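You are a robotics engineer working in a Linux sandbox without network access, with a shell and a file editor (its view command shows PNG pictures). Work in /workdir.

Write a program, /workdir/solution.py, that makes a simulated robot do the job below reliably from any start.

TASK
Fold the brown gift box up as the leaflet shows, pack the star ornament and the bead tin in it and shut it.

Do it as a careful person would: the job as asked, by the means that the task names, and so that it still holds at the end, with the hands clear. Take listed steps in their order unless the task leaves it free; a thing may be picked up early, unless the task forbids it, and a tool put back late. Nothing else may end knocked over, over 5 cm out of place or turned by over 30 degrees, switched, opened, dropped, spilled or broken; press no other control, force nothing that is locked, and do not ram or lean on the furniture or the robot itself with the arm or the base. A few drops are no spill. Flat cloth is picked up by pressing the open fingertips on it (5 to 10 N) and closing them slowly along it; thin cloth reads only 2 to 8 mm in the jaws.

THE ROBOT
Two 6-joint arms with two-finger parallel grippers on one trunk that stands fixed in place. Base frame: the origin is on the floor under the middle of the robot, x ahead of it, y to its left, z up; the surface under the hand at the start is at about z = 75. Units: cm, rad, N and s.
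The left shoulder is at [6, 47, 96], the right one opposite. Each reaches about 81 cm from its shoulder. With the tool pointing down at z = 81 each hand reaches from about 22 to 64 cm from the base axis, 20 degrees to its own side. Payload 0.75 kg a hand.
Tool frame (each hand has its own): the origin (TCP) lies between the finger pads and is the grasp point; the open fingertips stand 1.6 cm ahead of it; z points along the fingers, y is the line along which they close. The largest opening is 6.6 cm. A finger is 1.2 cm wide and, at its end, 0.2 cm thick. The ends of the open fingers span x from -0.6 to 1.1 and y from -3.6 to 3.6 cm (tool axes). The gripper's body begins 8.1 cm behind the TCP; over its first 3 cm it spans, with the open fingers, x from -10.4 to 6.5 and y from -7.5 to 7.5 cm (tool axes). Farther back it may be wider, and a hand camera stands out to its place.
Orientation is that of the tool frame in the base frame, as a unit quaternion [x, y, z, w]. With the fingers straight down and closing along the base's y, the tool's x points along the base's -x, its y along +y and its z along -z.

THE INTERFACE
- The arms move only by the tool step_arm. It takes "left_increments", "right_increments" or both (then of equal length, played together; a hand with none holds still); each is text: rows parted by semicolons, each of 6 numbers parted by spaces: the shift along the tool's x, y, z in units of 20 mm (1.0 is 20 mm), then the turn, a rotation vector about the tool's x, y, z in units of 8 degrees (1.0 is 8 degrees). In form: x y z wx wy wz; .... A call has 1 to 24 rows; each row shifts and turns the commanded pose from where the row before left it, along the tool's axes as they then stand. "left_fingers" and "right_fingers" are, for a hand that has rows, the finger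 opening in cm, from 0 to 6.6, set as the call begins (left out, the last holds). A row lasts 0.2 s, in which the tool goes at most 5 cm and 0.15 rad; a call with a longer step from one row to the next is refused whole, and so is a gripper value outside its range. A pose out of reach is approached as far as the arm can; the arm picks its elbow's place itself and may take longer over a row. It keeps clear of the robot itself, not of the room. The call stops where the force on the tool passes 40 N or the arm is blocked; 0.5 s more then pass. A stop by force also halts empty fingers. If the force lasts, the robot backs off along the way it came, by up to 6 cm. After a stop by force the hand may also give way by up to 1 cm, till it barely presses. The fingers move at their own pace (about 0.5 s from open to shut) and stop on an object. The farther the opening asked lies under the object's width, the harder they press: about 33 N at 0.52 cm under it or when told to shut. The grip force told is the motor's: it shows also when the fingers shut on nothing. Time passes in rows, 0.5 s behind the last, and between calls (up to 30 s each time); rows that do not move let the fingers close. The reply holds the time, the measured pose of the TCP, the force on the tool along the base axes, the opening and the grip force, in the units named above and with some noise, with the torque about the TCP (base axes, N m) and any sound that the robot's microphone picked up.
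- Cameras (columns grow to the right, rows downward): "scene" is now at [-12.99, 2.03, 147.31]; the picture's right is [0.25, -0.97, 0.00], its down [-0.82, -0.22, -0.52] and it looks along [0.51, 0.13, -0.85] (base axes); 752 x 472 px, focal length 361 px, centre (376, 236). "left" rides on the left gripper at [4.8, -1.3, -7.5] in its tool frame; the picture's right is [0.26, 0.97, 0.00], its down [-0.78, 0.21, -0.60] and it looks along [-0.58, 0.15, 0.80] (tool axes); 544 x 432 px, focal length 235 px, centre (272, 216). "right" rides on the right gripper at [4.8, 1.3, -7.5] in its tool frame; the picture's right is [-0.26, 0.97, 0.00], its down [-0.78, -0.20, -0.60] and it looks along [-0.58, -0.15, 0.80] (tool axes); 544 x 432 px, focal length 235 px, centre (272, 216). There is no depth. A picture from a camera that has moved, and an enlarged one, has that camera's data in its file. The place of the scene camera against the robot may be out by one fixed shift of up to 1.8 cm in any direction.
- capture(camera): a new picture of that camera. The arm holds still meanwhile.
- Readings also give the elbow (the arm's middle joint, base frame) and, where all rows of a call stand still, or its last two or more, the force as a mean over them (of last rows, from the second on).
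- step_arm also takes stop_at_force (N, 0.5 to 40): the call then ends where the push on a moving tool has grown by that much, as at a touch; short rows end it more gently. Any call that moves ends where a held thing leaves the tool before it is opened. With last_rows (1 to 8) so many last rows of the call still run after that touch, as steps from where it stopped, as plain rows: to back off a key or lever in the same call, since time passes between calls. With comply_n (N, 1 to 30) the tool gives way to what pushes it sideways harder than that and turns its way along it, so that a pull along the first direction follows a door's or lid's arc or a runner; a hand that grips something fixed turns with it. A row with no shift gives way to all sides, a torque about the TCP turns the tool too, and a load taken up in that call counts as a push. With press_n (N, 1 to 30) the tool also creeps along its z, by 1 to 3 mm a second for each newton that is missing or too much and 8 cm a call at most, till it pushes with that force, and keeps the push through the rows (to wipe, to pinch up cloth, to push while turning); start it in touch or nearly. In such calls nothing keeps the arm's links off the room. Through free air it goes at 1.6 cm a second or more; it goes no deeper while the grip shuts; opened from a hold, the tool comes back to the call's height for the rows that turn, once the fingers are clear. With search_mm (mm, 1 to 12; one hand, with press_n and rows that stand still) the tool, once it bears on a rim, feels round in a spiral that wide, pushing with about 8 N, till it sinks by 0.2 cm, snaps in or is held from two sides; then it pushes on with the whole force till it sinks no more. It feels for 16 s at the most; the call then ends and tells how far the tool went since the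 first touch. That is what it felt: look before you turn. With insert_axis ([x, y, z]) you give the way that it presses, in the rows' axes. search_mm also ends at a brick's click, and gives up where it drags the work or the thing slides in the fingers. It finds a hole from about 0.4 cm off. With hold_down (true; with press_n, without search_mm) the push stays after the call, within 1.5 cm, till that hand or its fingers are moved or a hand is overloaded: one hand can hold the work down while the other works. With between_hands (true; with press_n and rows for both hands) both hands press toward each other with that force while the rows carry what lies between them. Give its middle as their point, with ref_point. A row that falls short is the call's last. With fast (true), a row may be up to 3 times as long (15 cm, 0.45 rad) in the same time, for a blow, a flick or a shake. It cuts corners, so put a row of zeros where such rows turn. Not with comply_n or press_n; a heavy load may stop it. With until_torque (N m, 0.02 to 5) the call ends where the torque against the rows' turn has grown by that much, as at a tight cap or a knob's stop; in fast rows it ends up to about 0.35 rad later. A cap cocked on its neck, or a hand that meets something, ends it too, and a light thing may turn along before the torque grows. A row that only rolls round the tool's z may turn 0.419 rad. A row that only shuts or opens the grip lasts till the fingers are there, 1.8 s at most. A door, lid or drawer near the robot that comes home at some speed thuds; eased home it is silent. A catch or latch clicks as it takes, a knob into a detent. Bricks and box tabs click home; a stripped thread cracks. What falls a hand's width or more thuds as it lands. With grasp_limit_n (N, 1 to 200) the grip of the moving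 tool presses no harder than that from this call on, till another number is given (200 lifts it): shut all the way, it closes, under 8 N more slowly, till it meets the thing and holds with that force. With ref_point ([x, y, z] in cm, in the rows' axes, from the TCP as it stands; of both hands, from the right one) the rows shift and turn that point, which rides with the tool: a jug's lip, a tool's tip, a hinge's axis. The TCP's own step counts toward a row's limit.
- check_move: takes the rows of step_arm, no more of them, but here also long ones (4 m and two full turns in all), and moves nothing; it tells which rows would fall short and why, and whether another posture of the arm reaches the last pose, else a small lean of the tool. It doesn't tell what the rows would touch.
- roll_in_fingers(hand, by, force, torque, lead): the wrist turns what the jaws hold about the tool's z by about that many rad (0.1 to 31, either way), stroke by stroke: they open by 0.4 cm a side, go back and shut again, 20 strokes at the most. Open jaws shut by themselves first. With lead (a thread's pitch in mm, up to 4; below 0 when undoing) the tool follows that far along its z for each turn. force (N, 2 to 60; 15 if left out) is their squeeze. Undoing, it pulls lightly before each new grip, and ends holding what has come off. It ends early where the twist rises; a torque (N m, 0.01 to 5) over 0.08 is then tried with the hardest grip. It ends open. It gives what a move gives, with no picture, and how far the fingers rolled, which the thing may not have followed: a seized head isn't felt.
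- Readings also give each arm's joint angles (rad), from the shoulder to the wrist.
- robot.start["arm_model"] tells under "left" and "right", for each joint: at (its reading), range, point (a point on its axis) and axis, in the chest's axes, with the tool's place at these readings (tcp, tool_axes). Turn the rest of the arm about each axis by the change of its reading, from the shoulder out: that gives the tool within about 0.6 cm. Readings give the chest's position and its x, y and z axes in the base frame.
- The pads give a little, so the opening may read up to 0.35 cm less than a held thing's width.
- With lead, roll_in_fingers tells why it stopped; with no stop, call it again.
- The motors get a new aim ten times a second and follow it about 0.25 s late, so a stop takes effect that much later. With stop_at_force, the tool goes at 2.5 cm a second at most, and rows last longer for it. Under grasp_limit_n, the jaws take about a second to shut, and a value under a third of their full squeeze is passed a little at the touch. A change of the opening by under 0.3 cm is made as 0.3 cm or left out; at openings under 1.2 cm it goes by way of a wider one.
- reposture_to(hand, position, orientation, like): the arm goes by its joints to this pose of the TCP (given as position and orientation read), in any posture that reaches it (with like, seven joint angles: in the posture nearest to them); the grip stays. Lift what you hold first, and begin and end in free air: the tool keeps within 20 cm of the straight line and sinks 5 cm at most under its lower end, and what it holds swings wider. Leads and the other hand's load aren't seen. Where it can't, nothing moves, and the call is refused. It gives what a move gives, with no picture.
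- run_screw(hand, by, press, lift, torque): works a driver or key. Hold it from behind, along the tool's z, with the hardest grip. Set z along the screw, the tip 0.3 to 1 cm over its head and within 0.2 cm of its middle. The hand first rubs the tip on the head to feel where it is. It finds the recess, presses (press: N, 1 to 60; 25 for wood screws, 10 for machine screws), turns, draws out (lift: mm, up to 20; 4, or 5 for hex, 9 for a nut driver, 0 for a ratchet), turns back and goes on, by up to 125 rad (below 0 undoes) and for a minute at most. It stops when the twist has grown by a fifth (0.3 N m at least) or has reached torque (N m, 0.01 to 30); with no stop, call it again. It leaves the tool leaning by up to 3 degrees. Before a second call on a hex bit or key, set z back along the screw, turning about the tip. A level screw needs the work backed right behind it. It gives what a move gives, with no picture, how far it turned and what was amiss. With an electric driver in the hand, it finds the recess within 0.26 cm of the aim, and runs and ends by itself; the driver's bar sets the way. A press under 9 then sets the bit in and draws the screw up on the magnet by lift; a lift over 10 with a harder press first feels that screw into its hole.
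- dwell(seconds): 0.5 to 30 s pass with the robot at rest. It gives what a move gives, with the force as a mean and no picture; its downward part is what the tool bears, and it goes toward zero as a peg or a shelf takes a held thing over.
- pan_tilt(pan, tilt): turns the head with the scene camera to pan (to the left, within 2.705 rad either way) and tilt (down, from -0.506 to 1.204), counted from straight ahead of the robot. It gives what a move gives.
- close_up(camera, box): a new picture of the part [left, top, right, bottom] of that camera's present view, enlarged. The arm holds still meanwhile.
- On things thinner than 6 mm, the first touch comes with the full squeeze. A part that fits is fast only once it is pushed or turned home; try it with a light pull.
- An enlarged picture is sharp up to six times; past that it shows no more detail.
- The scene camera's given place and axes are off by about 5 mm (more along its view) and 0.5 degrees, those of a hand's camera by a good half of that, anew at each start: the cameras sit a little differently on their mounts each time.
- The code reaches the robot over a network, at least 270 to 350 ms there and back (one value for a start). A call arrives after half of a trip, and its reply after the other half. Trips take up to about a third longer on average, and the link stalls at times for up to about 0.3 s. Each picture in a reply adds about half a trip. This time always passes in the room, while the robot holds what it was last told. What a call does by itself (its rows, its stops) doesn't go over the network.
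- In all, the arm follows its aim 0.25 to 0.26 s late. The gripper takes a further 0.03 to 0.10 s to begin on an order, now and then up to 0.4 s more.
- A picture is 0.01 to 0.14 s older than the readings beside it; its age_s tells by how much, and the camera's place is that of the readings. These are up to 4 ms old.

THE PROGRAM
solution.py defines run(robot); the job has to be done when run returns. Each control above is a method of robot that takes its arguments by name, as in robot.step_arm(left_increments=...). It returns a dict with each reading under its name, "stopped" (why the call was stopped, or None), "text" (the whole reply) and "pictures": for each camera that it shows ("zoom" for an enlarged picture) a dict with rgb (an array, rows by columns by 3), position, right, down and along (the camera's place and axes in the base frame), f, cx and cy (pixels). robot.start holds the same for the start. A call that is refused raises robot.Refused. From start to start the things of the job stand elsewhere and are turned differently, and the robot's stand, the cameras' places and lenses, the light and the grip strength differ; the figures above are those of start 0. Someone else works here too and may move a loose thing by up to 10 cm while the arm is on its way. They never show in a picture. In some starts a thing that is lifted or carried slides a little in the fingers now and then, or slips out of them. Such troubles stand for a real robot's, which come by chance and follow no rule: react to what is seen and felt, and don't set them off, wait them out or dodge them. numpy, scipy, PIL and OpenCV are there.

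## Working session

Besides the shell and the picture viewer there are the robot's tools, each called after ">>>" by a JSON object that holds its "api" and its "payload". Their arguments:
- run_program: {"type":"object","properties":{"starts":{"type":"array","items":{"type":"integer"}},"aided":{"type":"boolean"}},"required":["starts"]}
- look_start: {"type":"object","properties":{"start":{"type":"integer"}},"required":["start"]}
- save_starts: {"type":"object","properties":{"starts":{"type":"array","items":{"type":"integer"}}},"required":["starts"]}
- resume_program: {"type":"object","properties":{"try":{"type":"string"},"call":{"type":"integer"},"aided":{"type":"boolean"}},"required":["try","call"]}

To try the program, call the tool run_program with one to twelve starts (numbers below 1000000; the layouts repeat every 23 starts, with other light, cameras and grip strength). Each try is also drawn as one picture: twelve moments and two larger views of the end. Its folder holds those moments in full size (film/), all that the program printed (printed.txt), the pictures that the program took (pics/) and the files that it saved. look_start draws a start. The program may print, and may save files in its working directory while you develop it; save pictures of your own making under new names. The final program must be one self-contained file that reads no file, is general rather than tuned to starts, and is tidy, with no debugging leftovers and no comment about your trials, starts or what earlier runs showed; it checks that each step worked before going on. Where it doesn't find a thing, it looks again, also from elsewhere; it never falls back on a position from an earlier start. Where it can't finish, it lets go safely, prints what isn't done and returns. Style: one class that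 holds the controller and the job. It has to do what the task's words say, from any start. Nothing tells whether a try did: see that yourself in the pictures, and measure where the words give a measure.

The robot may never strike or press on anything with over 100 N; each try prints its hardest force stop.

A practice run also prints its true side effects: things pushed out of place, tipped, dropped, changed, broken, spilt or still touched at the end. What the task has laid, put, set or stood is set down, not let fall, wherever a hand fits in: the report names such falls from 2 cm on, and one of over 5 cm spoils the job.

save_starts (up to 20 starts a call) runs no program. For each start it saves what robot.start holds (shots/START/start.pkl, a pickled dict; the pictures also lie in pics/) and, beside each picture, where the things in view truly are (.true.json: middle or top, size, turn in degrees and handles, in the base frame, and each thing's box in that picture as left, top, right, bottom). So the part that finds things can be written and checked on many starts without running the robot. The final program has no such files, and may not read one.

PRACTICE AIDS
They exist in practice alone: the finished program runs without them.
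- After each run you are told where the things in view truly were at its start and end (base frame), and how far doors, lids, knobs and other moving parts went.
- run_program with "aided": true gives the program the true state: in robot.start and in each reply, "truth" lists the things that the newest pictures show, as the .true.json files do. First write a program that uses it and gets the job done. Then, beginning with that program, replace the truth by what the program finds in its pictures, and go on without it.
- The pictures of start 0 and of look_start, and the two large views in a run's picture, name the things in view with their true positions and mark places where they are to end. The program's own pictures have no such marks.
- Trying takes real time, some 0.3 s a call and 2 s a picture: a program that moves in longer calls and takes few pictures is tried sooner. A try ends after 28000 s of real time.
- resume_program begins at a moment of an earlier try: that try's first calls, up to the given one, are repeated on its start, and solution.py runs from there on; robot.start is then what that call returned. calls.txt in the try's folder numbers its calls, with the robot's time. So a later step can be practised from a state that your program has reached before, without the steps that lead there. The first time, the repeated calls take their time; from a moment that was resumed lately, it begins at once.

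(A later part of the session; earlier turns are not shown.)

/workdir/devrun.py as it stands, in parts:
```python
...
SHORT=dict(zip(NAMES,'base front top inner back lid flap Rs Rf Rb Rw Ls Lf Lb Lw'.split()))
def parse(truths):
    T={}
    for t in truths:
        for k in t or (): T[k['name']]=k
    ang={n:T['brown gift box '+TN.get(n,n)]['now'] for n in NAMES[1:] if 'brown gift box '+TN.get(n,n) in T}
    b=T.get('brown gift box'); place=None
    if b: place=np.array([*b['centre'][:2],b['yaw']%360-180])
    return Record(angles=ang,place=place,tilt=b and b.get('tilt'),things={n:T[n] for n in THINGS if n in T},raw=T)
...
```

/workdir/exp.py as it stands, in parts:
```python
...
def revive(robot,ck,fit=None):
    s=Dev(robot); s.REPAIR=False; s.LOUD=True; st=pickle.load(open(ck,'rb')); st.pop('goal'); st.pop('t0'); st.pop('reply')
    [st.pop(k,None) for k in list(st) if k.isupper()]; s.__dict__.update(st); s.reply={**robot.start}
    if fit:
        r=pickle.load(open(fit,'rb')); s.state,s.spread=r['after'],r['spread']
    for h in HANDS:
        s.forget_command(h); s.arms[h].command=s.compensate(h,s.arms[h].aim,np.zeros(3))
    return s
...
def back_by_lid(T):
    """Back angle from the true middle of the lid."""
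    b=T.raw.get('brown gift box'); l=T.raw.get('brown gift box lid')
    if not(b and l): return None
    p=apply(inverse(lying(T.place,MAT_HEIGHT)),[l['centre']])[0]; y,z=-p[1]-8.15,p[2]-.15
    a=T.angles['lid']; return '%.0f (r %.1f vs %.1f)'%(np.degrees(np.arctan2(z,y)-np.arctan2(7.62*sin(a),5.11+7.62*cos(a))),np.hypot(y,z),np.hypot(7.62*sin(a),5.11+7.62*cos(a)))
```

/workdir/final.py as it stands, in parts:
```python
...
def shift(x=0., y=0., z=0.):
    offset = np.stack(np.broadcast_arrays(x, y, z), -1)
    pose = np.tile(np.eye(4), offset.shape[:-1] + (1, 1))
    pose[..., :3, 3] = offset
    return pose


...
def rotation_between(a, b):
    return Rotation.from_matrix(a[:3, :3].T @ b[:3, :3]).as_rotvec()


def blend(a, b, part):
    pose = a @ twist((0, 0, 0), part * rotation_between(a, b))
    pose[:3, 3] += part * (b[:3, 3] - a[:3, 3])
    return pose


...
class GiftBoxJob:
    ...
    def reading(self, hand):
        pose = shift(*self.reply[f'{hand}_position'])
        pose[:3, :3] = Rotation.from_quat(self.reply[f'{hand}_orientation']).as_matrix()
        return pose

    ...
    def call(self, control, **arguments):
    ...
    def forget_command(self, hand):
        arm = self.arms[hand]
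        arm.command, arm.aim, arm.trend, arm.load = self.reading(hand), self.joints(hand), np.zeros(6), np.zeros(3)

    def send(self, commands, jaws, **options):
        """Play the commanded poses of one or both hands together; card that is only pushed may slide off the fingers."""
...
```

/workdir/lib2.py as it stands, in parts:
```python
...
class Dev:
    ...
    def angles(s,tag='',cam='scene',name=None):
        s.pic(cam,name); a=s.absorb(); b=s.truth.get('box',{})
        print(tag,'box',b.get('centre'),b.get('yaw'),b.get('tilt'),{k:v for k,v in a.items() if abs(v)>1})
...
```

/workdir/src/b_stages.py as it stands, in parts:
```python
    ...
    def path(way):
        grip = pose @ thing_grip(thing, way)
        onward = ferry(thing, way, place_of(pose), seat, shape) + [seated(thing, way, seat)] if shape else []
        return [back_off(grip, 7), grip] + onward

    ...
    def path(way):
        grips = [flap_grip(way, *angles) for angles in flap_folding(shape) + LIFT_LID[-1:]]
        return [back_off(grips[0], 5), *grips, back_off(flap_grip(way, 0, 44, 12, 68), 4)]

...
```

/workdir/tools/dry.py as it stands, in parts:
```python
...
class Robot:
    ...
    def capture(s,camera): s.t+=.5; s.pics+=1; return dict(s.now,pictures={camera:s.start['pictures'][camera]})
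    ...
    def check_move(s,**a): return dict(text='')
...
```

>>> {"api": "resume_program", "payload": {"try": "098_start249", "call": 395, "aided": true}}

```text
start 249: the program ran to its end; ended at 907 s after 3 calls; force stops 0; side effects: gift box front is still touched; gift box inner is still touched; gift box flap is still touched; picture: runs/101_start249/film.png
truly, at the start (base frame, cm): brown gift box middle [45.6, 3.5, 75.1], turned -168.0 degrees; star ornament middle [39.9, 29.6, 76.4], turned -85.0 degrees; brown gift box inside top [45.6, 3.3, 75.3], turned -168.0 degrees; bead tin middle [49.1, 28.9, 76.4], turned -95.0 degrees; ornament board middle [44.6, 29.2, 75.3], turned -95.0 degrees; folded yellow t-shirt middle [40.0, 46.5, 78.1], turned -89.0 degrees; brown gift box inner wall middle [42.0, 19.6, 75.1], turned to 0.0 degrees (shut 90.0, open 0.0); brown gift box right side middle [35.6, 1.3, 75.1], turned to -0.0 degrees (shut 90.0, open 0.0); brown gift box wall top middle [42.7, 16.8, 75.1], turned to -0.0 degrees (shut 90.0, open 0.0); brown gift box right back ear middle [37.9, -9.1, 75.1], turned to 0.0 degrees (shut 90.0, open 0.0); folded red t-shirt middle [41.0, 47.0, 76.0], turned -91.0 degrees; brown gift box front wall middle [43.3, 14.0, 75.1], turned to -0.0 degrees (shut 90.0, open 0.0); brown gift box left front ear middle [53.2, 16.2, 75.1], turned to -0.0 degrees (shut 90.0, open 0.0); brown gift box right front ear middle [33.3, 11.8, 75.1], turned to -0.0 degrees (shut 90.0, open 0.0); brown gift box back wall middle [47.9, -7.0, 75.1], turned to -0.0 degrees (shut 90.0, open 0.0); brown gift box right lid wing middle [41.2, -19.2, 75.1], turned to 0.0 degrees (shut 90.0, open 0.0)
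truly, at the end (base frame, cm): brown gift box middle [36.3, 2.1, 75.2], turned -157.0 degrees; star ornament middle [39.9, 29.6, 76.4], turned -85.0 degrees; brown gift box inside top [36.4, 2.0, 75.4], turned -157.0 degrees; bead tin middle [49.1, 28.9, 76.4], turned -95.0 degrees; brown gift box lid flap middle [39.0, -3.6, 94.2], turned to -17.0 degrees (shut 90.0, open 0.0); brown gift box inner wall middle [33.4, 9.0, 77.8], turned to 92.9 degrees (shut 90.0, open 0.0); brown gift box front wall middle [33.1, 9.6, 77.8], turned to 90.3 degrees (shut 90.0, open 0.0); brown gift box wall top middle [33.3, 9.3, 80.3], turned to 87.7 degrees (shut 90.0, open 0.0); brown gift box left side middle [43.4, 5.2, 77.7], turned to 89.2 degrees (shut 90.0, open 0.0); brown gift box lid middle [40.1, -6.5, 85.1], turned to 79.5 degrees (shut 90.0, open 0.0); brown gift box right lid wing middle [31.6, -10.0, 85.5], turned to 0.9 degrees (shut 90.0, open 0.0); brown gift box right side middle [29.3, -0.9, 77.9], turned to 89.2 degrees (shut 90.0, open 0.0); brown gift box left back ear middle [44.0, -3.3, 77.8], turned to 85.5 degrees (shut 90.0, open 0.0); brown gift box right back ear middle [35.0, -7.1, 77.9], turned to 87.0 degrees (shut 90.0, open 0.0); brown gift box back wall middle [40.4, -7.3, 76.6], turned to 33.1 degrees (shut 90.0, open 0.0); ornament board middle [44.6, 29.2, 75.3], turned -95.0 degrees
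truly, parts that move: brown gift box inner wall turns from 90 (shut) to 0 (open) degrees: 0 at the start, 0 to 92.9 on the way, 92.9 at the end; brown gift box right side turns from 90 (shut) to 0 (open) degrees: -0 at the start, -0 to 89.2 on the way, 89.2 at the end; brown gift box wall top turns from 90 (shut) to 0 (open) degrees: -0 at the start, -0 to 87.7 on the way, 87.7 at the end; brown gift box right back ear turns from 90 (shut) to 0 (open) degrees: 0 at the start, 0 to 87 on the way, 87 at the end; brown gift box front wall turns from 90 (shut) to 0 (open) degrees: -0 at the start, -0 to 90.4 on the way, 90.3 at the end; brown gift box left front ear turns from 90 (shut) to 0 (open) degrees: -0 at the start, -0 to -0 on the way, -0 at the end; brown gift box right front ear turns from 90 (shut) to 0 (open) degrees: -0 at the start, -0 to -0 on the way, -0 at the end; brown gift box back wall turns from 90 (shut) to 0 (open) degrees: -0 at the start, -0 to 34.9 on the way, 33.1 at the end
scene ([36.3, 2.1, 75.2], -157.0, 1) front=90.3 top=87.7 inner=92.9 back=33.0 lid=79.5 flap=-16.8 Rs=89.2 Rb=87.0 Rw=0.9 Ls=89.2 Lb=85.5 Lw=0.5 34 (r 10.0 vs 9.9)
left ([36.3, 2.1, 75.2], -157.0, 1) front=90.3 top=87.7 inner=92.9 back=33.1 lid=79.5 flap=-16.9 Rs=89.2 Rb=87.0 Rw=0.9 Ls=89.2 Lb=85.5 Lw=0.5 34 (r 10.0 vs 9.9)
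right ([36.3, 2.1, 75.2], -157.0, 1) front=90.3 top=87.7 inner=92.9 back=33.1 lid=79.5 flap=-16.9 Rs=89.2 Rb=87.0 Rw=0.9 Ls=89.2 Lb=85.5 34 (r 10.0 vs 9.9)
{'left_position': [37.44, 10.95, 78.86], 'left_ft_force': [-3.3, 3.5, 1.0], 'left_mean force': [-3.02, 3.78, 1.69], 'left_opening': 0.82, 'left_grasp_force': 33.4, 'right_position': [35.4, -4.85, 95.6], 'right_ft_force': [-0.9, -4.8, -0.9], 'right_mean force': [-0.78, -5.09, -0.48], 'right_opening': 0.2, 'right_grasp_force': 33.3, 'chest position': [-0.01, 0.01, 96.02]}
```

```bash
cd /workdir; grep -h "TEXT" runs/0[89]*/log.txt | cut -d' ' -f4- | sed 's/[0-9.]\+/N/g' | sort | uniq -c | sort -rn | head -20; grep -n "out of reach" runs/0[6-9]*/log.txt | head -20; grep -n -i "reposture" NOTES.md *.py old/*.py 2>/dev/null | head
```

```text
     40 stopped in row N (left hand): the held thing left the tool; the commanded pose is now the measured one
     37 heard: click, click
      6 stopped in row N (right hand): the held thing left the tool; the commanded pose is now the measured one
      1 heard: crash
runs/072_start1/log.txt:429:[632 1299s] TEXT left hand out of reach, approached as far as the arm can: row 3 (row 3: the arm would meet the robot's body; s
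runs/076_start36/log.txt:258:[414 892s] TEXT left hand out of reach, approached as far as the arm can: row 4 (row 4: the arm would meet the robot's body; s
```

```bash
cd /workdir; sed -n 318,366p runs/098_start249/calls.txt | tr '\n' ';'; echo; cat runs/098_start248/printed.txt runs/098_start258/printed.txt; sed -n 1,140p src/a_geometry.py
```

```text
318 722.9 s capture;319 728.0 s step_arm;320 733.3 s step_arm;321 733.7 s close_up;322 746.3 s step_arm;323 747.5 s step_arm;324 747.9 s capture;325 748.4 s close_up;326 750.0 s step_arm;327 751.1 s step_arm;328 752.1 s step_arm;329 753.2 s step_arm;330 755.3 s step_arm;331 756.7 s step_arm;332 758.2 s step_arm;333 759.7 s step_arm;334 761.2 s step_arm;335 762.6 s step_arm;336 767.8 s step_arm;337 768.1 s capture;338 769.4 s step_arm;339 770.5 s step_arm;340 772.3 s step_arm;341 774.4 s step_arm;342 776.5 s step_arm;343 778.5 s step_arm;344 780.6 s step_arm;345 782.5 s step_arm;346 784.3 s step_arm;347 786.0 s step_arm;348 787.7 s step_arm;349 789.9 s step_arm;350 791.4 s step_arm;351 793.7 s step_arm;352 799.5 s step_arm;353 802.6 s step_arm;354 802.9 s capture;355 804.2 s step_arm;356 806.1 s step_arm;357 807.8 s step_arm;358 809.9 s step_arm;359 811.4 s step_arm;360 813.1 s step_arm;361 814.1 s step_arm;362 815.7 s step_arm;363 817.6 s step_arm;364 818.0 s capture;365 818.5 s capture;366 823.6 s step_arm;
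Trying to fold the right side up: stopped in row 1 (right hand): the force on the tool passed its limit at 40 N (the readings are from after the stop); the commanded pose is now the measured one.
Not done: fold the back up; fold the right wing in; fold the left wing in; fold the flap in; pack the star ornament; pack the bead tin; shut the lid
Trying to fold the front up and roll it in: a move fell short.
Not done: fold the back up; fold the right wing in; fold the left wing in; fold the flap in; pack the star ornament; pack the bead tin; shut the lid
"""Fold the gift box, pack the star ornament and the bead tin in it, and shut it.

Lengths are in cm, forces in N, joint angles in rad, all other angles in degrees.
Poses are 4x4 matrices. The box frame lies on the mat under the middle of the base,
its y toward the front wall. A tip frame lies between the ends of the fingers and has
the tool's axes, give or take a half turn. All paths are tip frames in the box frame.
"""
import re
from functools import partial
from types import SimpleNamespace as Record

import cv2
import numpy as np
from scipy.spatial.distance import cdist
from scipy.spatial.transform import Rotation

# ---------------------------------------------------------------------------- poses and margins

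BARRED = 20  # the cost of what cannot be done


def shift(x=0., y=0., z=0.):
    offset = np.stack(np.broadcast_arrays(x, y, z), -1)
    pose = np.tile(np.eye(4), offset.shape[:-1] + (1, 1))
    pose[..., :3, 3] = offset
    return pose


def sin(degrees):
    return np.sin(np.radians(degrees))


def cos(degrees):
    return np.cos(np.radians(degrees))


def turn(axis, degrees):
    i, j = (axis + 1) % 3, (axis + 2) % 3
    pose = np.tile(np.eye(4), np.shape(degrees) + (1, 1))
    pose[..., i, i] = pose[..., j, j] = cos(degrees)
    pose[..., j, i], pose[..., i, j] = sin(degrees), -sin(degrees)
    return pose


def rx(degrees):
    return turn(0, degrees)


def ry(degrees):
    return turn(1, degrees)


def rz(degrees):
    return turn(2, degrees)


def twist(offset, rotation_vector):
    pose = shift(*offset)
    pose[:3, :3] = Rotation.from_rotvec(rotation_vector).as_matrix()
    return pose


def rotation_between(a, b):
    return Rotation.from_matrix(a[:3, :3].T @ b[:3, :3]).as_rotvec()


def blend(a, b, part):
    pose = a @ twist((0, 0, 0), part * rotation_between(a, b))
    pose[:3, 3] += part * (b[:3, 3] - a[:3, 3])
    return pose


def inverse(pose):
    return np.linalg.inv(pose)


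def apply(pose, points):
    return np.asarray(points, float) @ np.swapaxes(pose[..., :3, :3], -1, -2) + pose[..., None, :3, 3]


def unit(vectors):
    return vectors / (np.linalg.norm(vectors, axis=-1, keepdims=True) + 1e-9)


def grid(*axes):
    return np.stack([axis.ravel() for axis in np.meshgrid(*axes, indexing='ij')], -1).astype(float)


def lying(places, height):
    """The poses of things that lie at (x, y, yaw)."""
    return shift(places[..., 0], places[..., 1], height) @ rz(places[..., 2])


def place_of(pose):
    return np.array([pose[0, 3], pose[1, 3], np.degrees(np.arctan2(pose[1, 0], pose[0, 0]))])


def block(low, high, pose=np.eye(4)):
    return inverse(pose), np.array(low, float), np.array(high, float)


def clearance(centres, radii, blocks):
    """The least gap between a set of balls (the last axis but one) and any of the blocks."""
    points, gap = centres.reshape(-1, 3).T, np.full(centres.size // 3, 99.)
    for frame, low, high in blocks:
        beyond = np.abs(frame[:3, :3] @ points + (frame[:3, 3] - (low + high) / 2)[:, None]) - (high - low)[:, None] / 2
        gap = np.minimum(gap, np.linalg.norm(np.maximum(beyond, 0), axis=0) + np.minimum(beyond.max(0), 0))
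    return (gap.reshape(centres.shape[:-1]) - radii).min(-1)


def shortfall(value, wanted):
    """A cost that rises as a margin sinks below what is wanted, and jumps where it is gone."""
    return 3 * np.clip(1 - value / wanted, 0, 1) ** 2 + np.where(value < 0, BARRED - 10 * value / wanted, 0)


# ---------------------------------------------------------------------------- the robot

HANDS = ('left', 'right')
SHOULDER = {'left': np.array([6., 47., 96.]), 'right': np.array([6., -47., 96.])}
UPPER_ARM, FOREARM, HAND_LENGTH, CRANK = 30.585, 30., 19.98, .1958
JOINT_RANGE = np.array([(-3.05, 3.05), (-1.81, 1.22), (.2, 3.1), (-3.05, 3.05), (.24, 2.199), (-3.05, 3.05)])
JOINT_STIFFNESS = np.array([95, 230, 180, 55, 80, 20]) * 100.  # N cm per rad
WIDE = 6.6
DOWN = ry(180)
TIP_TO_TOOL = shift(-.38, 0, -1.6)
TIP_HALF_WIDTH = .53
PARKED = {'left': shift(26, 42, 104) @ DOWN, 'right': shift(26, -42, 104) @ DOWN}
# Balls (x, y, z, radius) in the tool frame that enclose the gripper's body and a shut finger.
BODY = np.array([(0, y, -9.6, 2) for y in (-6, -3, 0, 3, 6)]
                + [(4.8, 0, -7.7, 2), (-4, 0, -10.5, 2.6), (-8, 0, -10.5, 2.6),
                   (0, 0, -13, 3), (0, 0, -16.5, 3.3), (0, 0, -20, 3.5)])
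FINGER = np.array([(.3, .7, -6, 1.6), (.3, .5, -3.5, 1.1), (.35, .3, -1.2, .8), (.38, .1, 1, .6)])
FOREARM_RADIUS = 3.8
ARM_GUARD = 1.5  # the robot lets the balls of two arms come no nearer


def forward(hand, joints):
    """The frames of the six joints, then that of the tool."""
    q = np.moveaxis(np.degrees(joints), -1, 0)
    crank = np.degrees(CRANK)
```

```bash
cd /workdir; cat > solution.py <<'EOF'
import sys; sys.path.insert(0,'/workdir')
from exp import *
def run(robot):
    print(robot.start['text']); print('STOPPED',robot.start['stopped'])
    print(robot.check_move(right_increments='0 0 0 0 0 0')['text'])
    print(robot.check_move(right_increments='0 0 -1 0 0 0;0 0 -40 0 0 0')['text'])
EOF
```

```text
(no output)
```

>>> {"api": "resume_program", "payload": {"try": "098_start249", "call": 360, "aided": false}}

```text
start 249: the program ran to its end; ended at 814 s after 2 calls; force stops 0; side effects: gift box roll is still touched; picture: runs/102_start249/film.png
truly, at the start (base frame, cm): brown gift box middle [45.6, 3.5, 75.1], turned -168.0 degrees; star ornament middle [39.9, 29.6, 76.4], turned -85.0 degrees; brown gift box inside top [45.6, 3.3, 75.3], turned -168.0 degrees; bead tin middle [49.1, 28.9, 76.4], turned -95.0 degrees; ornament board middle [44.6, 29.2, 75.3], turned -95.0 degrees; folded yellow t-shirt middle [40.0, 46.5, 78.1], turned -89.0 degrees; brown gift box inner wall middle [42.0, 19.6, 75.1], turned to 0.0 degrees (shut 90.0, open 0.0); brown gift box right side middle [35.6, 1.3, 75.1], turned to -0.0 degrees (shut 90.0, open 0.0); brown gift box wall top middle [42.7, 16.8, 75.1], turned to -0.0 degrees (shut 90.0, open 0.0); brown gift box right back ear middle [37.9, -9.1, 75.1], turned to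 0.0 degrees (shut 90.0, open 0.0); folded red t-shirt middle [41.0, 47.0, 76.0], turned -91.0 degrees; brown gift box front wall middle [43.3, 14.0, 75.1], turned to -0.0 degrees (shut 90.0, open 0.0); brown gift box left front ear middle [53.2, 16.2, 75.1], turned to -0.0 degrees (shut 90.0, open 0.0); brown gift box right front ear middle [33.3, 11.8, 75.1], turned to -0.0 degrees (shut 90.0, open 0.0); brown gift box back wall middle [47.9, -7.0, 75.1], turned to -0.0 degrees (shut 90.0, open 0.0); brown gift box right lid wing middle [41.2, -19.2, 75.1], turned to 0.0 degrees (shut 90.0, open 0.0)
truly, at the end (base frame, cm): brown gift box middle [37.0, 2.7, 75.2], turned -158.0 degrees; star ornament middle [39.9, 29.6, 76.4], turned -85.0 degrees; brown gift box inside top [37.1, 2.6, 75.3], turned -158.0 degrees; bead tin middle [49.1, 28.9, 76.4], turned -95.0 degrees; brown gift box left front ear middle [38.5, 11.8, 77.7], turned to 90.0 degrees (shut 90.0, open 0.0); brown gift box right front ear middle [29.7, 8.2, 77.7], turned to 90.0 degrees (shut 90.0, open 0.0); brown gift box inner wall middle [34.2, 9.7, 77.7], turned to 91.2 degrees (shut 90.0, open 0.0); brown gift box front wall middle [34.0, 10.3, 77.7], turned to 90.5 degrees (shut 90.0, open 0.0); brown gift box wall top middle [34.1, 9.9, 80.2], turned to 89.3 degrees (shut 90.0, open 0.0); brown gift box left side middle [44.1, 5.6, 77.7], turned to 89.8 degrees (shut 90.0, open 0.0); brown gift box right side middle [29.9, -0.1, 77.7], turned to 89.2 degrees (shut 90.0, open 0.0); brown gift box left back ear middle [44.5, -2.9, 77.7], turned to 85.7 degrees (shut 90.0, open 0.0); ornament board middle [44.6, 29.2, 75.3], turned -95.0 degrees; brown gift box back wall middle [41.0, -7.2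, 75.2], turned to -0.1 degrees (shut 90.0, open 0.0); brown gift box lid middle [44.8, -16.7, 75.2], turned to 0.0 degrees (shut 90.0, open 0.0); brown gift box left lid wing middle [53.4, -13.6, 75.2], turned to 0.6 degrees (shut 90.0, open 0.0)
truly, parts that move: brown gift box inner wall turns from 90 (shut) to 0 (open) degrees: 0 at the start, 0 to 137 on the way, 91.2 at the end; brown gift box right side turns from 90 (shut) to 0 (open) degrees: -0 at the start, -0 to 132.4 on the way, 89.2 at the end; brown gift box wall top turns from 90 (shut) to 0 (open) degrees: -0 at the start, -0.1 to 89.3 on the way, 89.3 at the end; brown gift box right back ear turns from 90 (shut) to 0 (open) degrees: 0 at the start, -0.8 to 148.7 on the way, 87.2 at the end; brown gift box front wall turns from 90 (shut) to 0 (open) degrees: -0 at the start, -3.8 to 90.7 on the way, 90.5 at the end; brown gift box left front ear turns from 90 (shut) to 0 (open) degrees: -0 at the start, -0 to 147.5 on the way, 90 at the end; brown gift box right front ear turns from 90 (shut) to 0 (open) degrees: -0 at the start, -0.7 to 148.1 on the way, 90 at the end; brown gift box back wall turns from 90 (shut) to 0 (open) degrees: -0 at the start, -1.6 to 1.8 on the way, -0.1 at the end
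time_s: 813.1
left_position: [38.84, 11.7, 78.57]
left_orientation: [-0.195, 0.974, -0.038, -0.107]
left_ft_force: [-3.2, 2.5, 0.5]
left_mean force: [-2.77, 2.7, 1.97]
left_torque: [0.01, 0.0, -0.03]
left_opening: 2.48
left_grasp_force: 0.1
left_joint angles: [0.731, 0.723, 0.0, 1.431, 0.25, 1.068, 0.997]
left_elbow: [24.11, 30.71, 114.6]
right_position: [28.17, 7.71, 82.12]
right_orientation: [-0.554, 0.802, -0.06, 0.215]
right_ft_force: [-0.4, 0.1, 20.1]
right_mean force: [-0.24, 0.05, 20.67]
right_torque: [0.07, -0.06, 0.08]
right_opening: 0.0
right_grasp_force: 22.1
right_joint angles: [1.307, 0.831, 0.0, 1.141, -0.456, 0.958, 0.323]
right_elbow: [12.79, -21.68, 111.8]
left joints allow a turn about the tool's z of: [4.014, -1.92]
chest position: [-0.03, 0.01, 96.02]
chest axes: [[1.0, 0.0, 0.0002], [0.0, 1.0, 0.0001], [-0.0002, -0.0001, 1.0]]
head pan, tilt: [-0.15, 0.948]
STOPPED None
every row is in reach
right hand would fall short: row 2 (row 2: the arm is stretched; short by 44.4 cm and 0.0 rad; no clear posture reaches the last pose from here)
```

```bash
cd /workdir; cat > solution.py <<'EOF'
import sys; sys.path.insert(0,'/workdir')
from exp import *
def run(robot):
    def tail(r): return ' | '.join(l for l in r['text'].split('\n') if not l.startswith(('chest','head','left_','right_t','right_el','right_o','right_g','right_mean')))
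    print(tail(robot.start)); print('STOPPED',robot.start['stopped'])
    s=revive(robot,'/workdir/runs/099_start249/ck368.pkl'); s.LOUD=False
    def miss(tag):
        for h in HANDS: print(tag,h,'miss',np.array2string((s.reading(h)-s.arms[h].command)[:3,3],precision=2),np.array2string(np.degrees(rotation_between(s.reading(h),s.arms[h].command)),precision=2))
    for h in HANDS: s.forget_command(h); s.arms[h].bias[:]=0
    for h in HANDS: s.send({h:[blend(s.arms[h].command,shift(z=8)@s.arms[h].command,k) for k in (.25,.5,.75,1,1)]},{})
    miss('up')
    for h in HANDS: s.forget_command(h) if 0 else None
    for h in HANDS:
        p=s.reading(h); j=s.reply[h+'_joint angles']
        try:
            r=s.call('reposture_to',hand=h,position=list(map(float,p[:3,3])),orientation=list(map(float,Rotation.from_matrix(p[:3,:3]).as_quat())),like=list(map(float,j)))
            print(tail(r)); s.arms[h].command=p
        except RuntimeError as e: print(e)
    miss('reposture')
    for h in HANDS: s.send({h:[blend(s.arms[h].command,shift(z=8)@s.arms[h].command,k) for k in (.25,.5,.75,1,1)]},{})
    miss('up again')
    for h in HANDS: s.send({h:[blend(s.arms[h].command,shift(z=-8)@s.arms[h].command,k) for k in (.25,.5,.75,1,1)]},{})
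    miss('down again')
EOF
```

```text
(no output)
```

>>> {"api": "resume_program", "payload": {"try": "098_start249", "call": 361, "aided": false}}

```text
start 249: the program ran to its end; ended at 828 s after 8 calls; force stops 0; side effects: none; picture: runs/103_start249/film.png
truly, at the start (base frame, cm): brown gift box middle [45.6, 3.5, 75.1], turned -168.0 degrees; star ornament middle [39.9, 29.6, 76.4], turned -85.0 degrees; brown gift box inside top [45.6, 3.3, 75.3], turned -168.0 degrees; bead tin middle [49.1, 28.9, 76.4], turned -95.0 degrees; ornament board middle [44.6, 29.2, 75.3], turned -95.0 degrees; folded yellow t-shirt middle [40.0, 46.5, 78.1], turned -89.0 degrees; brown gift box inner wall middle [42.0, 19.6, 75.1], turned to 0.0 degrees (shut 90.0, open 0.0); brown gift box right side middle [35.6, 1.3, 75.1], turned to -0.0 degrees (shut 90.0, open 0.0); brown gift box wall top middle [42.7, 16.8, 75.1], turned to -0.0 degrees (shut 90.0, open 0.0); brown gift box right back ear middle [37.9, -9.1, 75.1], turned to 0.0 degrees (shut 90.0, open 0.0); folded red t-shirt middle [41.0, 47.0, 76.0], turned -91.0 degrees; brown gift box front wall middle [43.3, 14.0, 75.1], turned to -0.0 degrees (shut 90.0, open 0.0); brown gift box left front ear middle [53.2, 16.2, 75.1], turned to -0.0 degrees (shut 90.0, open 0.0); brown gift box right front ear middle [33.3, 11.8, 75.1], turned to -0.0 degrees (shut 90.0, open 0.0); brown gift box back wall middle [47.9, -7.0, 75.1], turned to -0.0 degrees (shut 90.0, open 0.0); brown gift box right lid wing middle [41.2, -19.2, 75.1], turned to 0.0 degrees (shut 90.0, open 0.0)
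truly, at the end (base frame, cm): brown gift box middle [36.5, 1.6, 75.1], turned -156.0 degrees; star ornament middle [39.9, 29.6, 76.4], turned -85.0 degrees; brown gift box inside top [36.6, 1.4, 75.3], turned -156.0 degrees; bead tin middle [49.1, 28.9, 76.4], turned -95.0 degrees; brown gift box right front ear middle [29.0, 6.9, 77.7], turned to 89.6 degrees (shut 90.0, open 0.0); brown gift box wall top middle [33.4, 8.8, 80.3], turned to 88.2 degrees (shut 90.0, open 0.0); brown gift box inner wall middle [33.5, 8.4, 77.8], turned to 91.0 degrees (shut 90.0, open 0.0); brown gift box front wall middle [33.2, 9.1, 77.7], turned to 89.4 degrees (shut 90.0, open 0.0); brown gift box right side middle [29.5, -1.5, 77.7], turned to 89.2 degrees (shut 90.0, open 0.0); brown gift box left side middle [43.5, 4.6, 77.7], turned to 89.8 degrees (shut 90.0, open 0.0); brown gift box right back ear middle [35.3, -7.7, 77.7], turned to 87.2 degrees (shut 90.0, open 0.0); brown gift box left back ear middle [44.1, -3.9, 77.7], turned to 85.7 degrees (shut 90.0, open 0.0); ornament board middle [44.6, 29.2, 75.3], turned -95.0 degrees; brown gift box back wall middle [40.8, -8.3, 75.2], turned to 0.0 degrees (shut 90.0, open 0.0); brown gift box right lid wing middle [36.6, -21.6, 75.2], turned to 1.0 degrees (shut 90.0, open 0.0); brown gift box lid middle [44.9, -17.6, 75.2], turned to -0.0 degrees (shut 90.0, open 0.0)
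truly, parts that move: brown gift box inner wall turns from 90 (shut) to 0 (open) degrees: 0 at the start, 0 to 91.2 on the way, 91 at the end; brown gift box right side turns from 90 (shut) to 0 (open) degrees: -0 at the start, -0 to 89.2 on the way, 89.2 at the end; brown gift box wall top turns from 90 (shut) to 0 (open) degrees: -0 at the start, -0 to 89.5 on the way, 88.2 at the end; brown gift box right back ear turns from 90 (shut) to 0 (open) degrees: 0 at the start, 0 to 87.2 on the way, 87.2 at the end; brown gift box front wall turns from 90 (shut) to 0 (open) degrees: -0 at the start, -0 to 90.5 on the way, 89.4 at the end; brown gift box left front ear turns from 90 (shut) to 0 (open) degrees: -0 at the start, -0 to -0 on the way, -0 at the end; brown gift box right front ear turns from 90 (shut) to 0 (open) degrees: -0 at the start, -0 to 90 on the way, 89.6 at the end; brown gift box back wall turns from 90 (shut) to 0 (open) degrees: -0 at the start, -0.1 to -0 on the way, 0 at the end
time_s: 814.1 | right_position: [28.19, 7.74, 82.12] | right_ft_force: [-0.2, -1.6, 23.3] | right_joint angles: [1.307, 0.831, 0.0, 1.141, -0.456, 0.958, 0.325] | right hand out of reach, approached as far as the arm can: row 1 (row 1: the arm would meet the robot's body; short by 0.7 cm and 0.017 rad) | right joints allow a turn about the tool's z of: [2.269, 0.0]
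STOPPED None
up left miss [-0.26  0.2  -1.38] [ 1.08 -0.72  0.02]
up right miss [-0.67 -1.65 -5.74] [ 0.46 -6.83  1.22]
time_s: 819.1 | right_position: [27.53, 6.11, 84.43] | right_ft_force: [-0.3, 0.2, -1.3] | right_joint angles: [1.307, 0.81, 0.0, 1.08, -0.389, 1.145, 0.239]
time_s: 820.2 | right_position: [27.47, 5.93, 83.9] | right_ft_force: [-0.4, 1.2, 1.6] | right_joint angles: [1.307, 0.817, 0.0, 1.082, -0.389, 1.147, 0.239]
reposture left miss [-0.14  0.09 -0.45] [ 0.51 -0.25  0.06]
reposture right miss [-0.06 -0.18 -0.53] [-0.05 -0.72  0.13]
up again left miss [-0.32  0.37 -1.97] [ 2.31 -1.19  0.33]
up again right miss [-0.17 -0.61 -2.79] [-0.25 -2.89  0.87]
down again left miss [-0.07  0.11 -0.49] [ 0.68 -0.1   0.33]
down again right miss [-0.12 -0.11 -0.65] [ 0.18 -0.81  0.29]
```

```bash
cd /workdir; grep -n dwell runs/098_start248/calls.txt | tail -n 14 | cut -d: -f2 | tr '\n' ';'; echo; sed -n 14,75p runs/098_start248/calls.txt | awk '{printf "%s %s %s;",$1,$2,$4}'; echo; for s in 248 249 258; do echo == $s; grep -E "top=|TROUBLE|TEXT|BEGIN (roll|press|back)" runs/099_start$s/log.txt | tail -n 12 | cut -c1-200; done
```

```text
316 719.8 s dwell;340 773.7 s dwell;368 830.2 s dwell;391 885.5 s dwell;456 1025.9 s dwell;474 1075.5 s dwell;476 1082.4 s dwell;504 1150.7 s dwell;506 1157.5 s dwell;548 1253.5 s dwell;550 1260.5 s dwell;568 1304.0 s dwell;587 1352.6 s dwell;589 1359.6 s dwell;
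14 67.0 step_arm;15 67.3 capture;16 67.8 close_up;17 69.1 step_arm;18 71.4 step_arm;19 74.1 step_arm;20 75.2 step_arm;21 77.3 step_arm;22 81.9 step_arm;23 85.3 dwell;24 87.4 step_arm;25 89.8 step_arm;26 90.2 capture;27 90.7 capture;28 95.7 step_arm;29 96.0 close_up;30 101.5 step_arm;31 101.9 capture;32 102.4 close_up;33 103.7 step_arm;34 106.0 step_arm;35 108.6 step_arm;36 109.7 step_arm;37 112.2 step_arm;38 117.5 step_arm;39 120.8 dwell;40 121.8 step_arm;41 123.2 step_arm;42 123.5 capture;43 129.4 step_arm;44 129.7 close_up;45 135.2 step_arm;46 135.5 capture;47 136.0 close_up;48 137.3 step_arm;49 140.0 step_arm;50 142.3 step_arm;51 143.3 step_arm;52 145.5 step_arm;53 150.2 step_arm;54 153.5 dwell;55 155.5 step_arm;56 157.9 step_arm;57 158.2 capture;58 158.8 capture;59 164.0 step_arm;60 164.4 close_up;61 165.4 capture;62 170.7 step_arm;63 171.1 capture;64 171.7 close_up;65 173.5 step_arm;66 174.6 step_arm;67 175.6 step_arm;68 177.7 step_arm;69 179.4 step_arm;70 182.4 step_arm;71 183.9 step_arm;72 186.6 step_arm;73 190.4 step_arm;74 196.2 dwell;75 200.0 step_arm;
== 248
[109 268s] TEXT stopped in row 4 (right hand): the held thing left the tool; the commanded pose is now the measured one
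[311 686s] fit 37 r 0s true [36.9 -1.3  8. ] perr [ 1.  -0.1 -0.7]  | front=-0(+0) top=15(+4) inner=90(-3)
[324 713s] fit 38 slr 9s true [36.9 -1.4  8. ] perr [ 0.7  0.  -0.4]  | front=22(-1) top=8(-4) inner=49(+6) Rb=86(+1) Lb=86(+0)
[344 766s] BEGIN roll [37.6 -1.5  7.6] cost 2.0 ['left 5 10 0', 'right 0 180', 'right -6 -12 135 0']
[377 834s] fit 44 r 0s true [37.  -1.4  7. ] perr [ 0.7 -0.2 -0. ] TILT1 | front=91(-3) top=58(-2) inner=122(+2) Rs=92(+0) Rf=90(-3) Ls=92(+5) Lf=90(-4)
[382 843s] TEXT heard: click, click
[393 866s] BEGIN back [37.7 -1.4  6.6] cost 2.7 ['right 3 30 180', 'left 0 20 0']
== 249
[98 243s] TEXT stopped in row 4 (left hand): the held thing left the tool; the commanded pose is now the measured one
[285 632s] fit 33 r 0s true [37.1  2.8 30. ] perr [-0.1  0.3  0.2]  | front=-0(-0) top=14(+5) inner=92(-5)
[299 660s] fit 34 slr 9s true [37.1  2.8 30. ] perr [-0.1  0.2  0.2]  | front=25(-0) top=5(-1) inner=50(+2) Rb=87(+3) Lb=85(-0)
[321 717s] BEGIN roll [37.   2.8 29.9] cost 1.8 ['left 2.5 20 0', 'right 0 180', 'right -6 -12 45 0']
[351 779s] fit 40 r 0s true [37.1  2.7 30. ] perr [-0.1  0.2  0.3] TILT1 | front=91(-3) top=58(-2) inner=122(+0) Rs=92(-0) Rf=90(-3) Ls=91(-3) Lf=90(-4)
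[358 790s] TEXT heard: click, click
[443 956s] BEGIN back [37.1  2.9 30.2] cost 2.5 ['right 3 30 180', 'left 0 20 0']
== 258
[341 741s] fit 39 r 0s true [38.2  3.4 29. ] perr [-0.2 -0.2  1.1]  | front=-0(+0) top=12(+7) inner=95(-8)
[357 773s] fit 40 slr 10s true [38.1  3.4 30. ] perr [-0.1 -0.  -0.2]  | front=22(-5) top=7(-4) inner=52(+12) Rb=87(-87) Ls=82(+3) Lb=86(-0)
[379 830s] BEGIN roll [38.1  3.1 29.5] cost 2.3 ['left 2.5 20 0', 'right 0 180', 'right -6 -12 135 180']
[403 880s] TEXT stopped in row 2 (left hand): the held thing left the tool; the commanded pose is now the measured one
[411 894s] fit 46 r 1s true [38.1  3.1 29. ] perr [0.1 0.1 0.8] TILT1 | front=91(+4) top=58(-3) inner=122(+3) Rs=91(-4) Rf=90(-4) Rb=84(+4) Ls=92(-4) Lf=90(-3) Lb=83(+3)
[416 903s] TEXT heard: click, click
[503 1070s] BEGIN back [40.   3.  37.6] cost 2.4 ['right 3 20 180', 'left 4 20 0']
```

```bash
cd /workdir; for s in 249 258; do echo == $s; awk '/click, click/{f=1} /BEGIN back/{f=0} f' runs/099_start$s/log.txt | grep -v "  move" | cut -c1-190; done; grep -E "Rb=87\(-87" -B3 -A3 runs/099_start258/log.txt | cut -c1-200
cat > solution.py <<'EOF'
import sys; sys.path.insert(0,'/workdir')
from exp import *
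def run(robot):
    for c in ('scene','right'):
        r=robot.capture(camera=c); T=parse([r['truth']]); b=T.raw.get('brown gift box')
        cv2.imwrite('q_%s.png'%c,r['pictures'][c]['rgb'][...,::-1])
        print(c,b and (b['centre'],b['yaw'],b['tilt']),' '.join('%s=%.1f'%(SHORT[n],a) for n,a in T.angles.items()),back_by_lid(T))
    print({k:robot.start[k] for k in robot.start if 'force' in k or 'opening' in k or 'position' in k})
EOF
```

```text
== 249
[358 790s] TEXT heard: click, click
[368 812s] fit 41 slr 11s true [37.1  2.8 30. ] perr [-0.1  0.2  0.3]  | front=90(-1) Rs=91(-0) Rb=86(+2) Ls=90(+1) Lf=90(-3) Lb=84(-0)
[368 812s] GOAL fold the left back ear clear of the back lack 0 real 622
[369 812s] bear left 0.0 0.0 90.0 180.0
[372 829s] fit 42 ls 0s true [37.1  2.8 30. ] perr [-0.   0.2  0.4]  | 
[383 852s] fit 43 ls 0s true [37.1  2.9 30. ] perr [-0.1  0.2  0.4]  | 
[390 864s] haul left [37.   3.1 30.4] -> [35.  3. -0.]
[394 871s] fit 44 sl 0s true [35.1  2.7  0. ] perr [-0.1  0.2  0.3]  | 
[394 871s] BEGIN ear again left back ear [35.   2.9  0.3] cost 1.2 ['right 6 180', 'left -4 0 0']
[397 876s] fit 45 ls 0s true [35.1  2.7  0. ] perr [-0.1  0.2  0.4]  | 
[403 883s] peek 14 go [35.1  2.7  0. ] 0  | l op 2.54/0 r0.0 tip [-4.02  7.85  1.97] miss [-0.  0. -0.] F [ 1 -1  1]
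[405 886s] peek 15 go [35.1  2.8  0. ] 0  | l op 0.82/33 r0.2 tip [-4.05  7.9   1.92] miss [-0.1  0.1 -0.1] F [0 2 3]
[407 892s] fit 46 r 0s true [35.1  2.8  0. ] perr [-0.1  0.1  0.4]  | 
[412 897s] peek 16 go [35.1  2.8  0. ] 0  | l op 0.82/33 r0.3 tip [-4.06  7.9   1.92] miss [-0.1  0.1 -0.1] F [0 1 4] r op 2.51/0 r0.1 tip [ 4.26 -8.14  3.08] miss [0.1 0.  0.1] F [1 0 1]
[414 899s] peek 17 go [35.1  2.8  0. ] 0  | l op 0.82/33 r0.1 tip [-4.06  7.87  1.92] miss [-0.1  0.  -0.1] F [-1  2  4] r op 0.17/33 r-0.1 tip [ 4.17 -7.98  2.96] miss [-0.   0.2  0. ] F [1
[416 903s] peek 18 go [35.   2.7  0. ] 0 Lb=146 | l op 0.82/33 r0.2 tip [-4.05  7.87  1.92] miss [-0.1  0.  -0.1] F [ 1 -1  4] r op 0.20/33 r-1.5 tip [ 5.57 -4.83  2.99] miss [-0.2  0.1 -0. 
[419 913s] peek 19 go [35.   2.8  0. ] 0 Lb=88 | l op 0.82/33 r0.2 tip [-4.04  7.88  1.92] miss [-0.1  0.  -0.1] F [0 0 4] r op 0.17/33 r0.1 tip [ 4.05 -7.84  2.97] miss [-0.1  0.1  0. ] F [
[426 928s] fit 47 slr 1s true [35.   2.8  0. ] perr [-0.   0.2  0. ]  | Lb=87(+1)
[426 928s] GOAL fold the back up lack 34 real 696
[430 936s] fit 48 ls 0s true [35.   2.8  0. ] perr [-0.   0.1  0.1]  | 
[435 942s] peek 20 go [35.   2.8  0. ] 0  | l op 2.54/0 r-0.1 tip [0.03 7.71 2.04] miss [ 0.  -0.1  0. ] F [ 0 -2  2]
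[437 944s] peek 21 go [35.   2.7  0. ] 0  | l op 0.82/33 r-0.1 tip [0.03 7.72 1.99] miss [ 0.  -0.1 -0. ] F [ 0 -1  5]
[439 948s] peek 22 go [37.1  2.7 30. ] 0  | l op 0.82/33 r-0.0 tip [-1.82  6.69  2.08] miss [ 0.  -0.1  0.1] F [-2  2  5]
[439 948s] haul left [35.   2.9  0.1] -> [37.  3. 30.]
[443 956s] fit 49 sl 0s true [37.1  2.7 30. ] perr [-0.   0.2  0.2]  | 
== 258
[416 903s] TEXT heard: click, click
[427 926s] fit 47 slr 11s true [38.1  3.1 30. ] perr [-0. -0.  0.]  | front=90(-1) Rs=90(-1) Rf=90(-4) Rb=84(+2) Ls=91(+2) Lb=83(+0)
[427 926s] GOAL fold the left back ear clear of the back lack 1 real 696
[428 926s] bear left 0.0 0.0 90.0 180.0
[431 943s] fit 48 ls 1s true [38.1  3.1 30. ] perr [-0.  -0.   0.1]  | Rf=90(-4)
[443 967s] fit 49 ls 0s true [38.1  3.2 29. ] perr [-0.  -0.1  1.1]  | Rf=90(-4)
[449 978s] haul left [38.1  3.1 30.1] -> [36.   3.  -7.5]
[453 985s] fit 50 sl 0s true [35.9  3.  -8. ] perr [-0.   0.   0.6]  | Rf=90(-4) Rb=84(+3)
[453 985s] BEGIN ear again left back ear [35.9  3.  -7.4] cost 0.9 ['right 6 180', 'left -4 0 0']
[456 990s] fit 51 ls 0s true [35.9  3.  -8. ] perr [0.  0.1 0.4]  | Rf=90(-5) Rb=84(+5)
[461 995s] peek 14 go [35.9  3.  -8. ] 0  | l op 2.55/0 r0.2 tip [-3.92  7.7   1.99] miss [ 0.1 -0.1 -0. ] F [1 0 1]
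[463 998s] peek 15 go [35.9  3.1 -8. ] 0  | l op 0.85/32 r0.1 tip [-3.95  7.72  1.89] miss [ 0.  -0.1 -0.1] F [ 1 -1  8]
[465 1003s] fit 52 r 0s true [35.9  3.1 -8. ] perr [ 0.  -0.1  0.5]  | Rf=90(-5) Rb=84(+5) Lf=90(-3)
[471 1010s] peek 16 go [35.9  3.1 -8. ] 0  | l op 0.85/31 r-0.0 tip [-3.98  7.76  1.89] miss [ 0.  -0.1 -0.1] F [ 2 -1  6] r op 2.50/0 r0.5 tip [ 4.25 -8.13  2.76] miss [ 0.1  0.1 -0.1] F [0
[473 1012s] peek 17 go [35.9  3.1 -8. ] 0  | l op 0.85/31 r0.0 tip [-3.97  7.76  1.89] miss [ 0.  -0.1 -0.1] F [1 0 4] r op 0.20/31 r0.7 tip [ 4.24 -8.17  2.63] miss [ 0.1  0.1 -0.2] F [ 0 -
[475 1015s] peek 18 go [35.9  3.1 -8. ] 0 Ls=89 Lb=143 | l op 0.85/31 r0.0 tip [-3.97  7.76  1.89] miss [ 0.1 -0.1 -0.1] F [2 0 6] r op 0.25/31 r-2.2 tip [ 5.61 -5.06  2.71] miss [-0.1 -0.1 
[478 1025s] peek 19 go [35.9  3.1 -8. ] 0 Lb=88 | l op 0.85/31 r0.0 tip [-3.97  7.78  1.89] miss [ 0.1 -0.1 -0.1] F [ 1 -1  5] r op 0.20/32 r0.3 tip [ 4.14 -7.93  2.66] miss [ 0.   0.  -0.2]
[485 1040s] fit 53 slr 2s true [35.9  3.1 -8. ] perr [-0.  -0.1  0.2]  | Rf=90(-5) Rw=1(+4) Lb=86(+3)
[485 1040s] GOAL fold the back up lack 34 real 770
[489 1049s] fit 54 ls 0s true [35.9  3.1 -8. ] perr [-0.  -0.1  0.3]  | Lb=86(+3)
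[495 1055s] peek 20 go [35.9  3.1 -8. ] 0  | l op 2.55/0 r0.1 tip [0.09 7.87 2.01] miss [0.1 0.1 0. ] F [ 0 -1  1]
[497 1058s] peek 21 go [35.9  3.1 -8. ] 0  | l op 0.85/31 r-0.0 tip [0.07 7.87 1.94] miss [ 0.1  0.  -0.1] F [ 0 -1  4]
[499 1062s] peek 22 go [40.   2.9 37. ] 0  | l op 0.85/32 r0.1 tip [-1.46  6.06  1.94] miss [-0.   0.  -0.1] F [-3  3  2]
[499 1062s] haul left [35.9  3.  -7.7] -> [40.   3.  37.5]
[503 1070s] fit 55 sl 0s true [40.   2.9 37. ] perr [-0.   0.1  0.6]  | Rf=90(-5) Rw=1(+3)
[346 748s]   move l op 0.20/31 r17.3 tip [ 0.44 13.1   3.32] miss [ 0.5  0.3 -0.1] F [2 0 6] r op 0.00/24 r13.6 tip [ 0.09 -3.48  0.73] miss [0.1 0.  0.4] F [ 0 -1 17]
[347 750s]   move l op 0.20/31 r17.0 tip [ 0.42 11.2   7.44] miss [ 0.4  0.2 -0.2] F [ 0  6 -1] r op 0.00/25 r13.6 tip [ 0.1  -3.48  0.74] miss [0.1 0.  0.4] F [ 0 -1 16]
[349 757s]   move l op 0.20/31 r-8.5 tip [ 0.38 14.25  5.58] miss [ 0.4  0.3 -0.2] F [ 1 -7 -3] r op 0.00/25 r13.9 tip [ 0.08 -3.44  0.75] miss [0.1 0.1 0.4] F [-4 -2 15]
[357 773s] fit 40 slr 10s true [38.1  3.4 30. ] perr [-0.1 -0.  -0.2]  | front=22(-5) top=7(-4) inner=52(+12) Rb=87(-87) Ls=82(+3) Lb=86(-0)
[357 773s] GOAL fold the front up and roll it in lack 20 real 582
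[357 773s] BEGIN push [38.   3.4 29.8] cost 2.0 ['left 0 10 0', 'right -3 -3.5 4 180 45 0']
[357 773s] bear right -3.0 -3.5 4.0 180.0 45.0 0.0
[360 789s] fit 41 rs 1s true [38.1  3.4 30. ] perr [-0.1 -0.   0.1]  | front=22(-6) inner=52(+15) Rb=87(-87)
[362 793s]   move r op 0.00/24 r-2.7 tip [-2.9  -3.81  0.93] miss [ 0.1 -0.3 -0.2] F [ 6  2 -2]
[363 794s]   move r op 0.00/25 r-2.8 tip [-3.02 -3.4   1.18] miss [-0.   0.1  0.1] F [ 0  0 -2]
[364 796s]   move r op 0.00/24 r-3.2 tip [-2.97 -3.42  0.35] miss [0.  0.1 0.1] F [ 3  0 14]
[367 803s] fit 42 l 0s true [38.   3.4 30. ] perr [ 0.1  0.  -0.2]  | front=22(-4) inner=52(+14) Rb=87(-87)
[369 806s]   move r op 0.00/24 r-3.1 tip [-3.03 -3.43  0.36] miss [0.  0.1 0.1] F [ 2  1 11] l op 0.00/24 r-45.2 tip [ 0.04 13.98  0.84] miss [ 0. -0. -0.] F [-1  2  3]
[370 809s]   move r op 0.00/24 r-3.0 tip [-3.02 -3.61  0.35] miss [ 0.  -0.1  0. ] F [ 1  0 12] l op 0.00/24 r-45.3 tip [0.23 8.58 4.6 ] miss [ 0.2 -0.1  0.1] F [0 6 2]
[372 816s]   move r op 0.00/24 r-3.0 tip [-3.02 -3.61  0.35] miss [ 0.  -0.1  0. ] F [ 1 -1 13] l op 0.00/25 r-44.8 tip [ 0.05 14.33  5.01] miss [ 0. -0. -0.] F [ 1 -3 -3]
```

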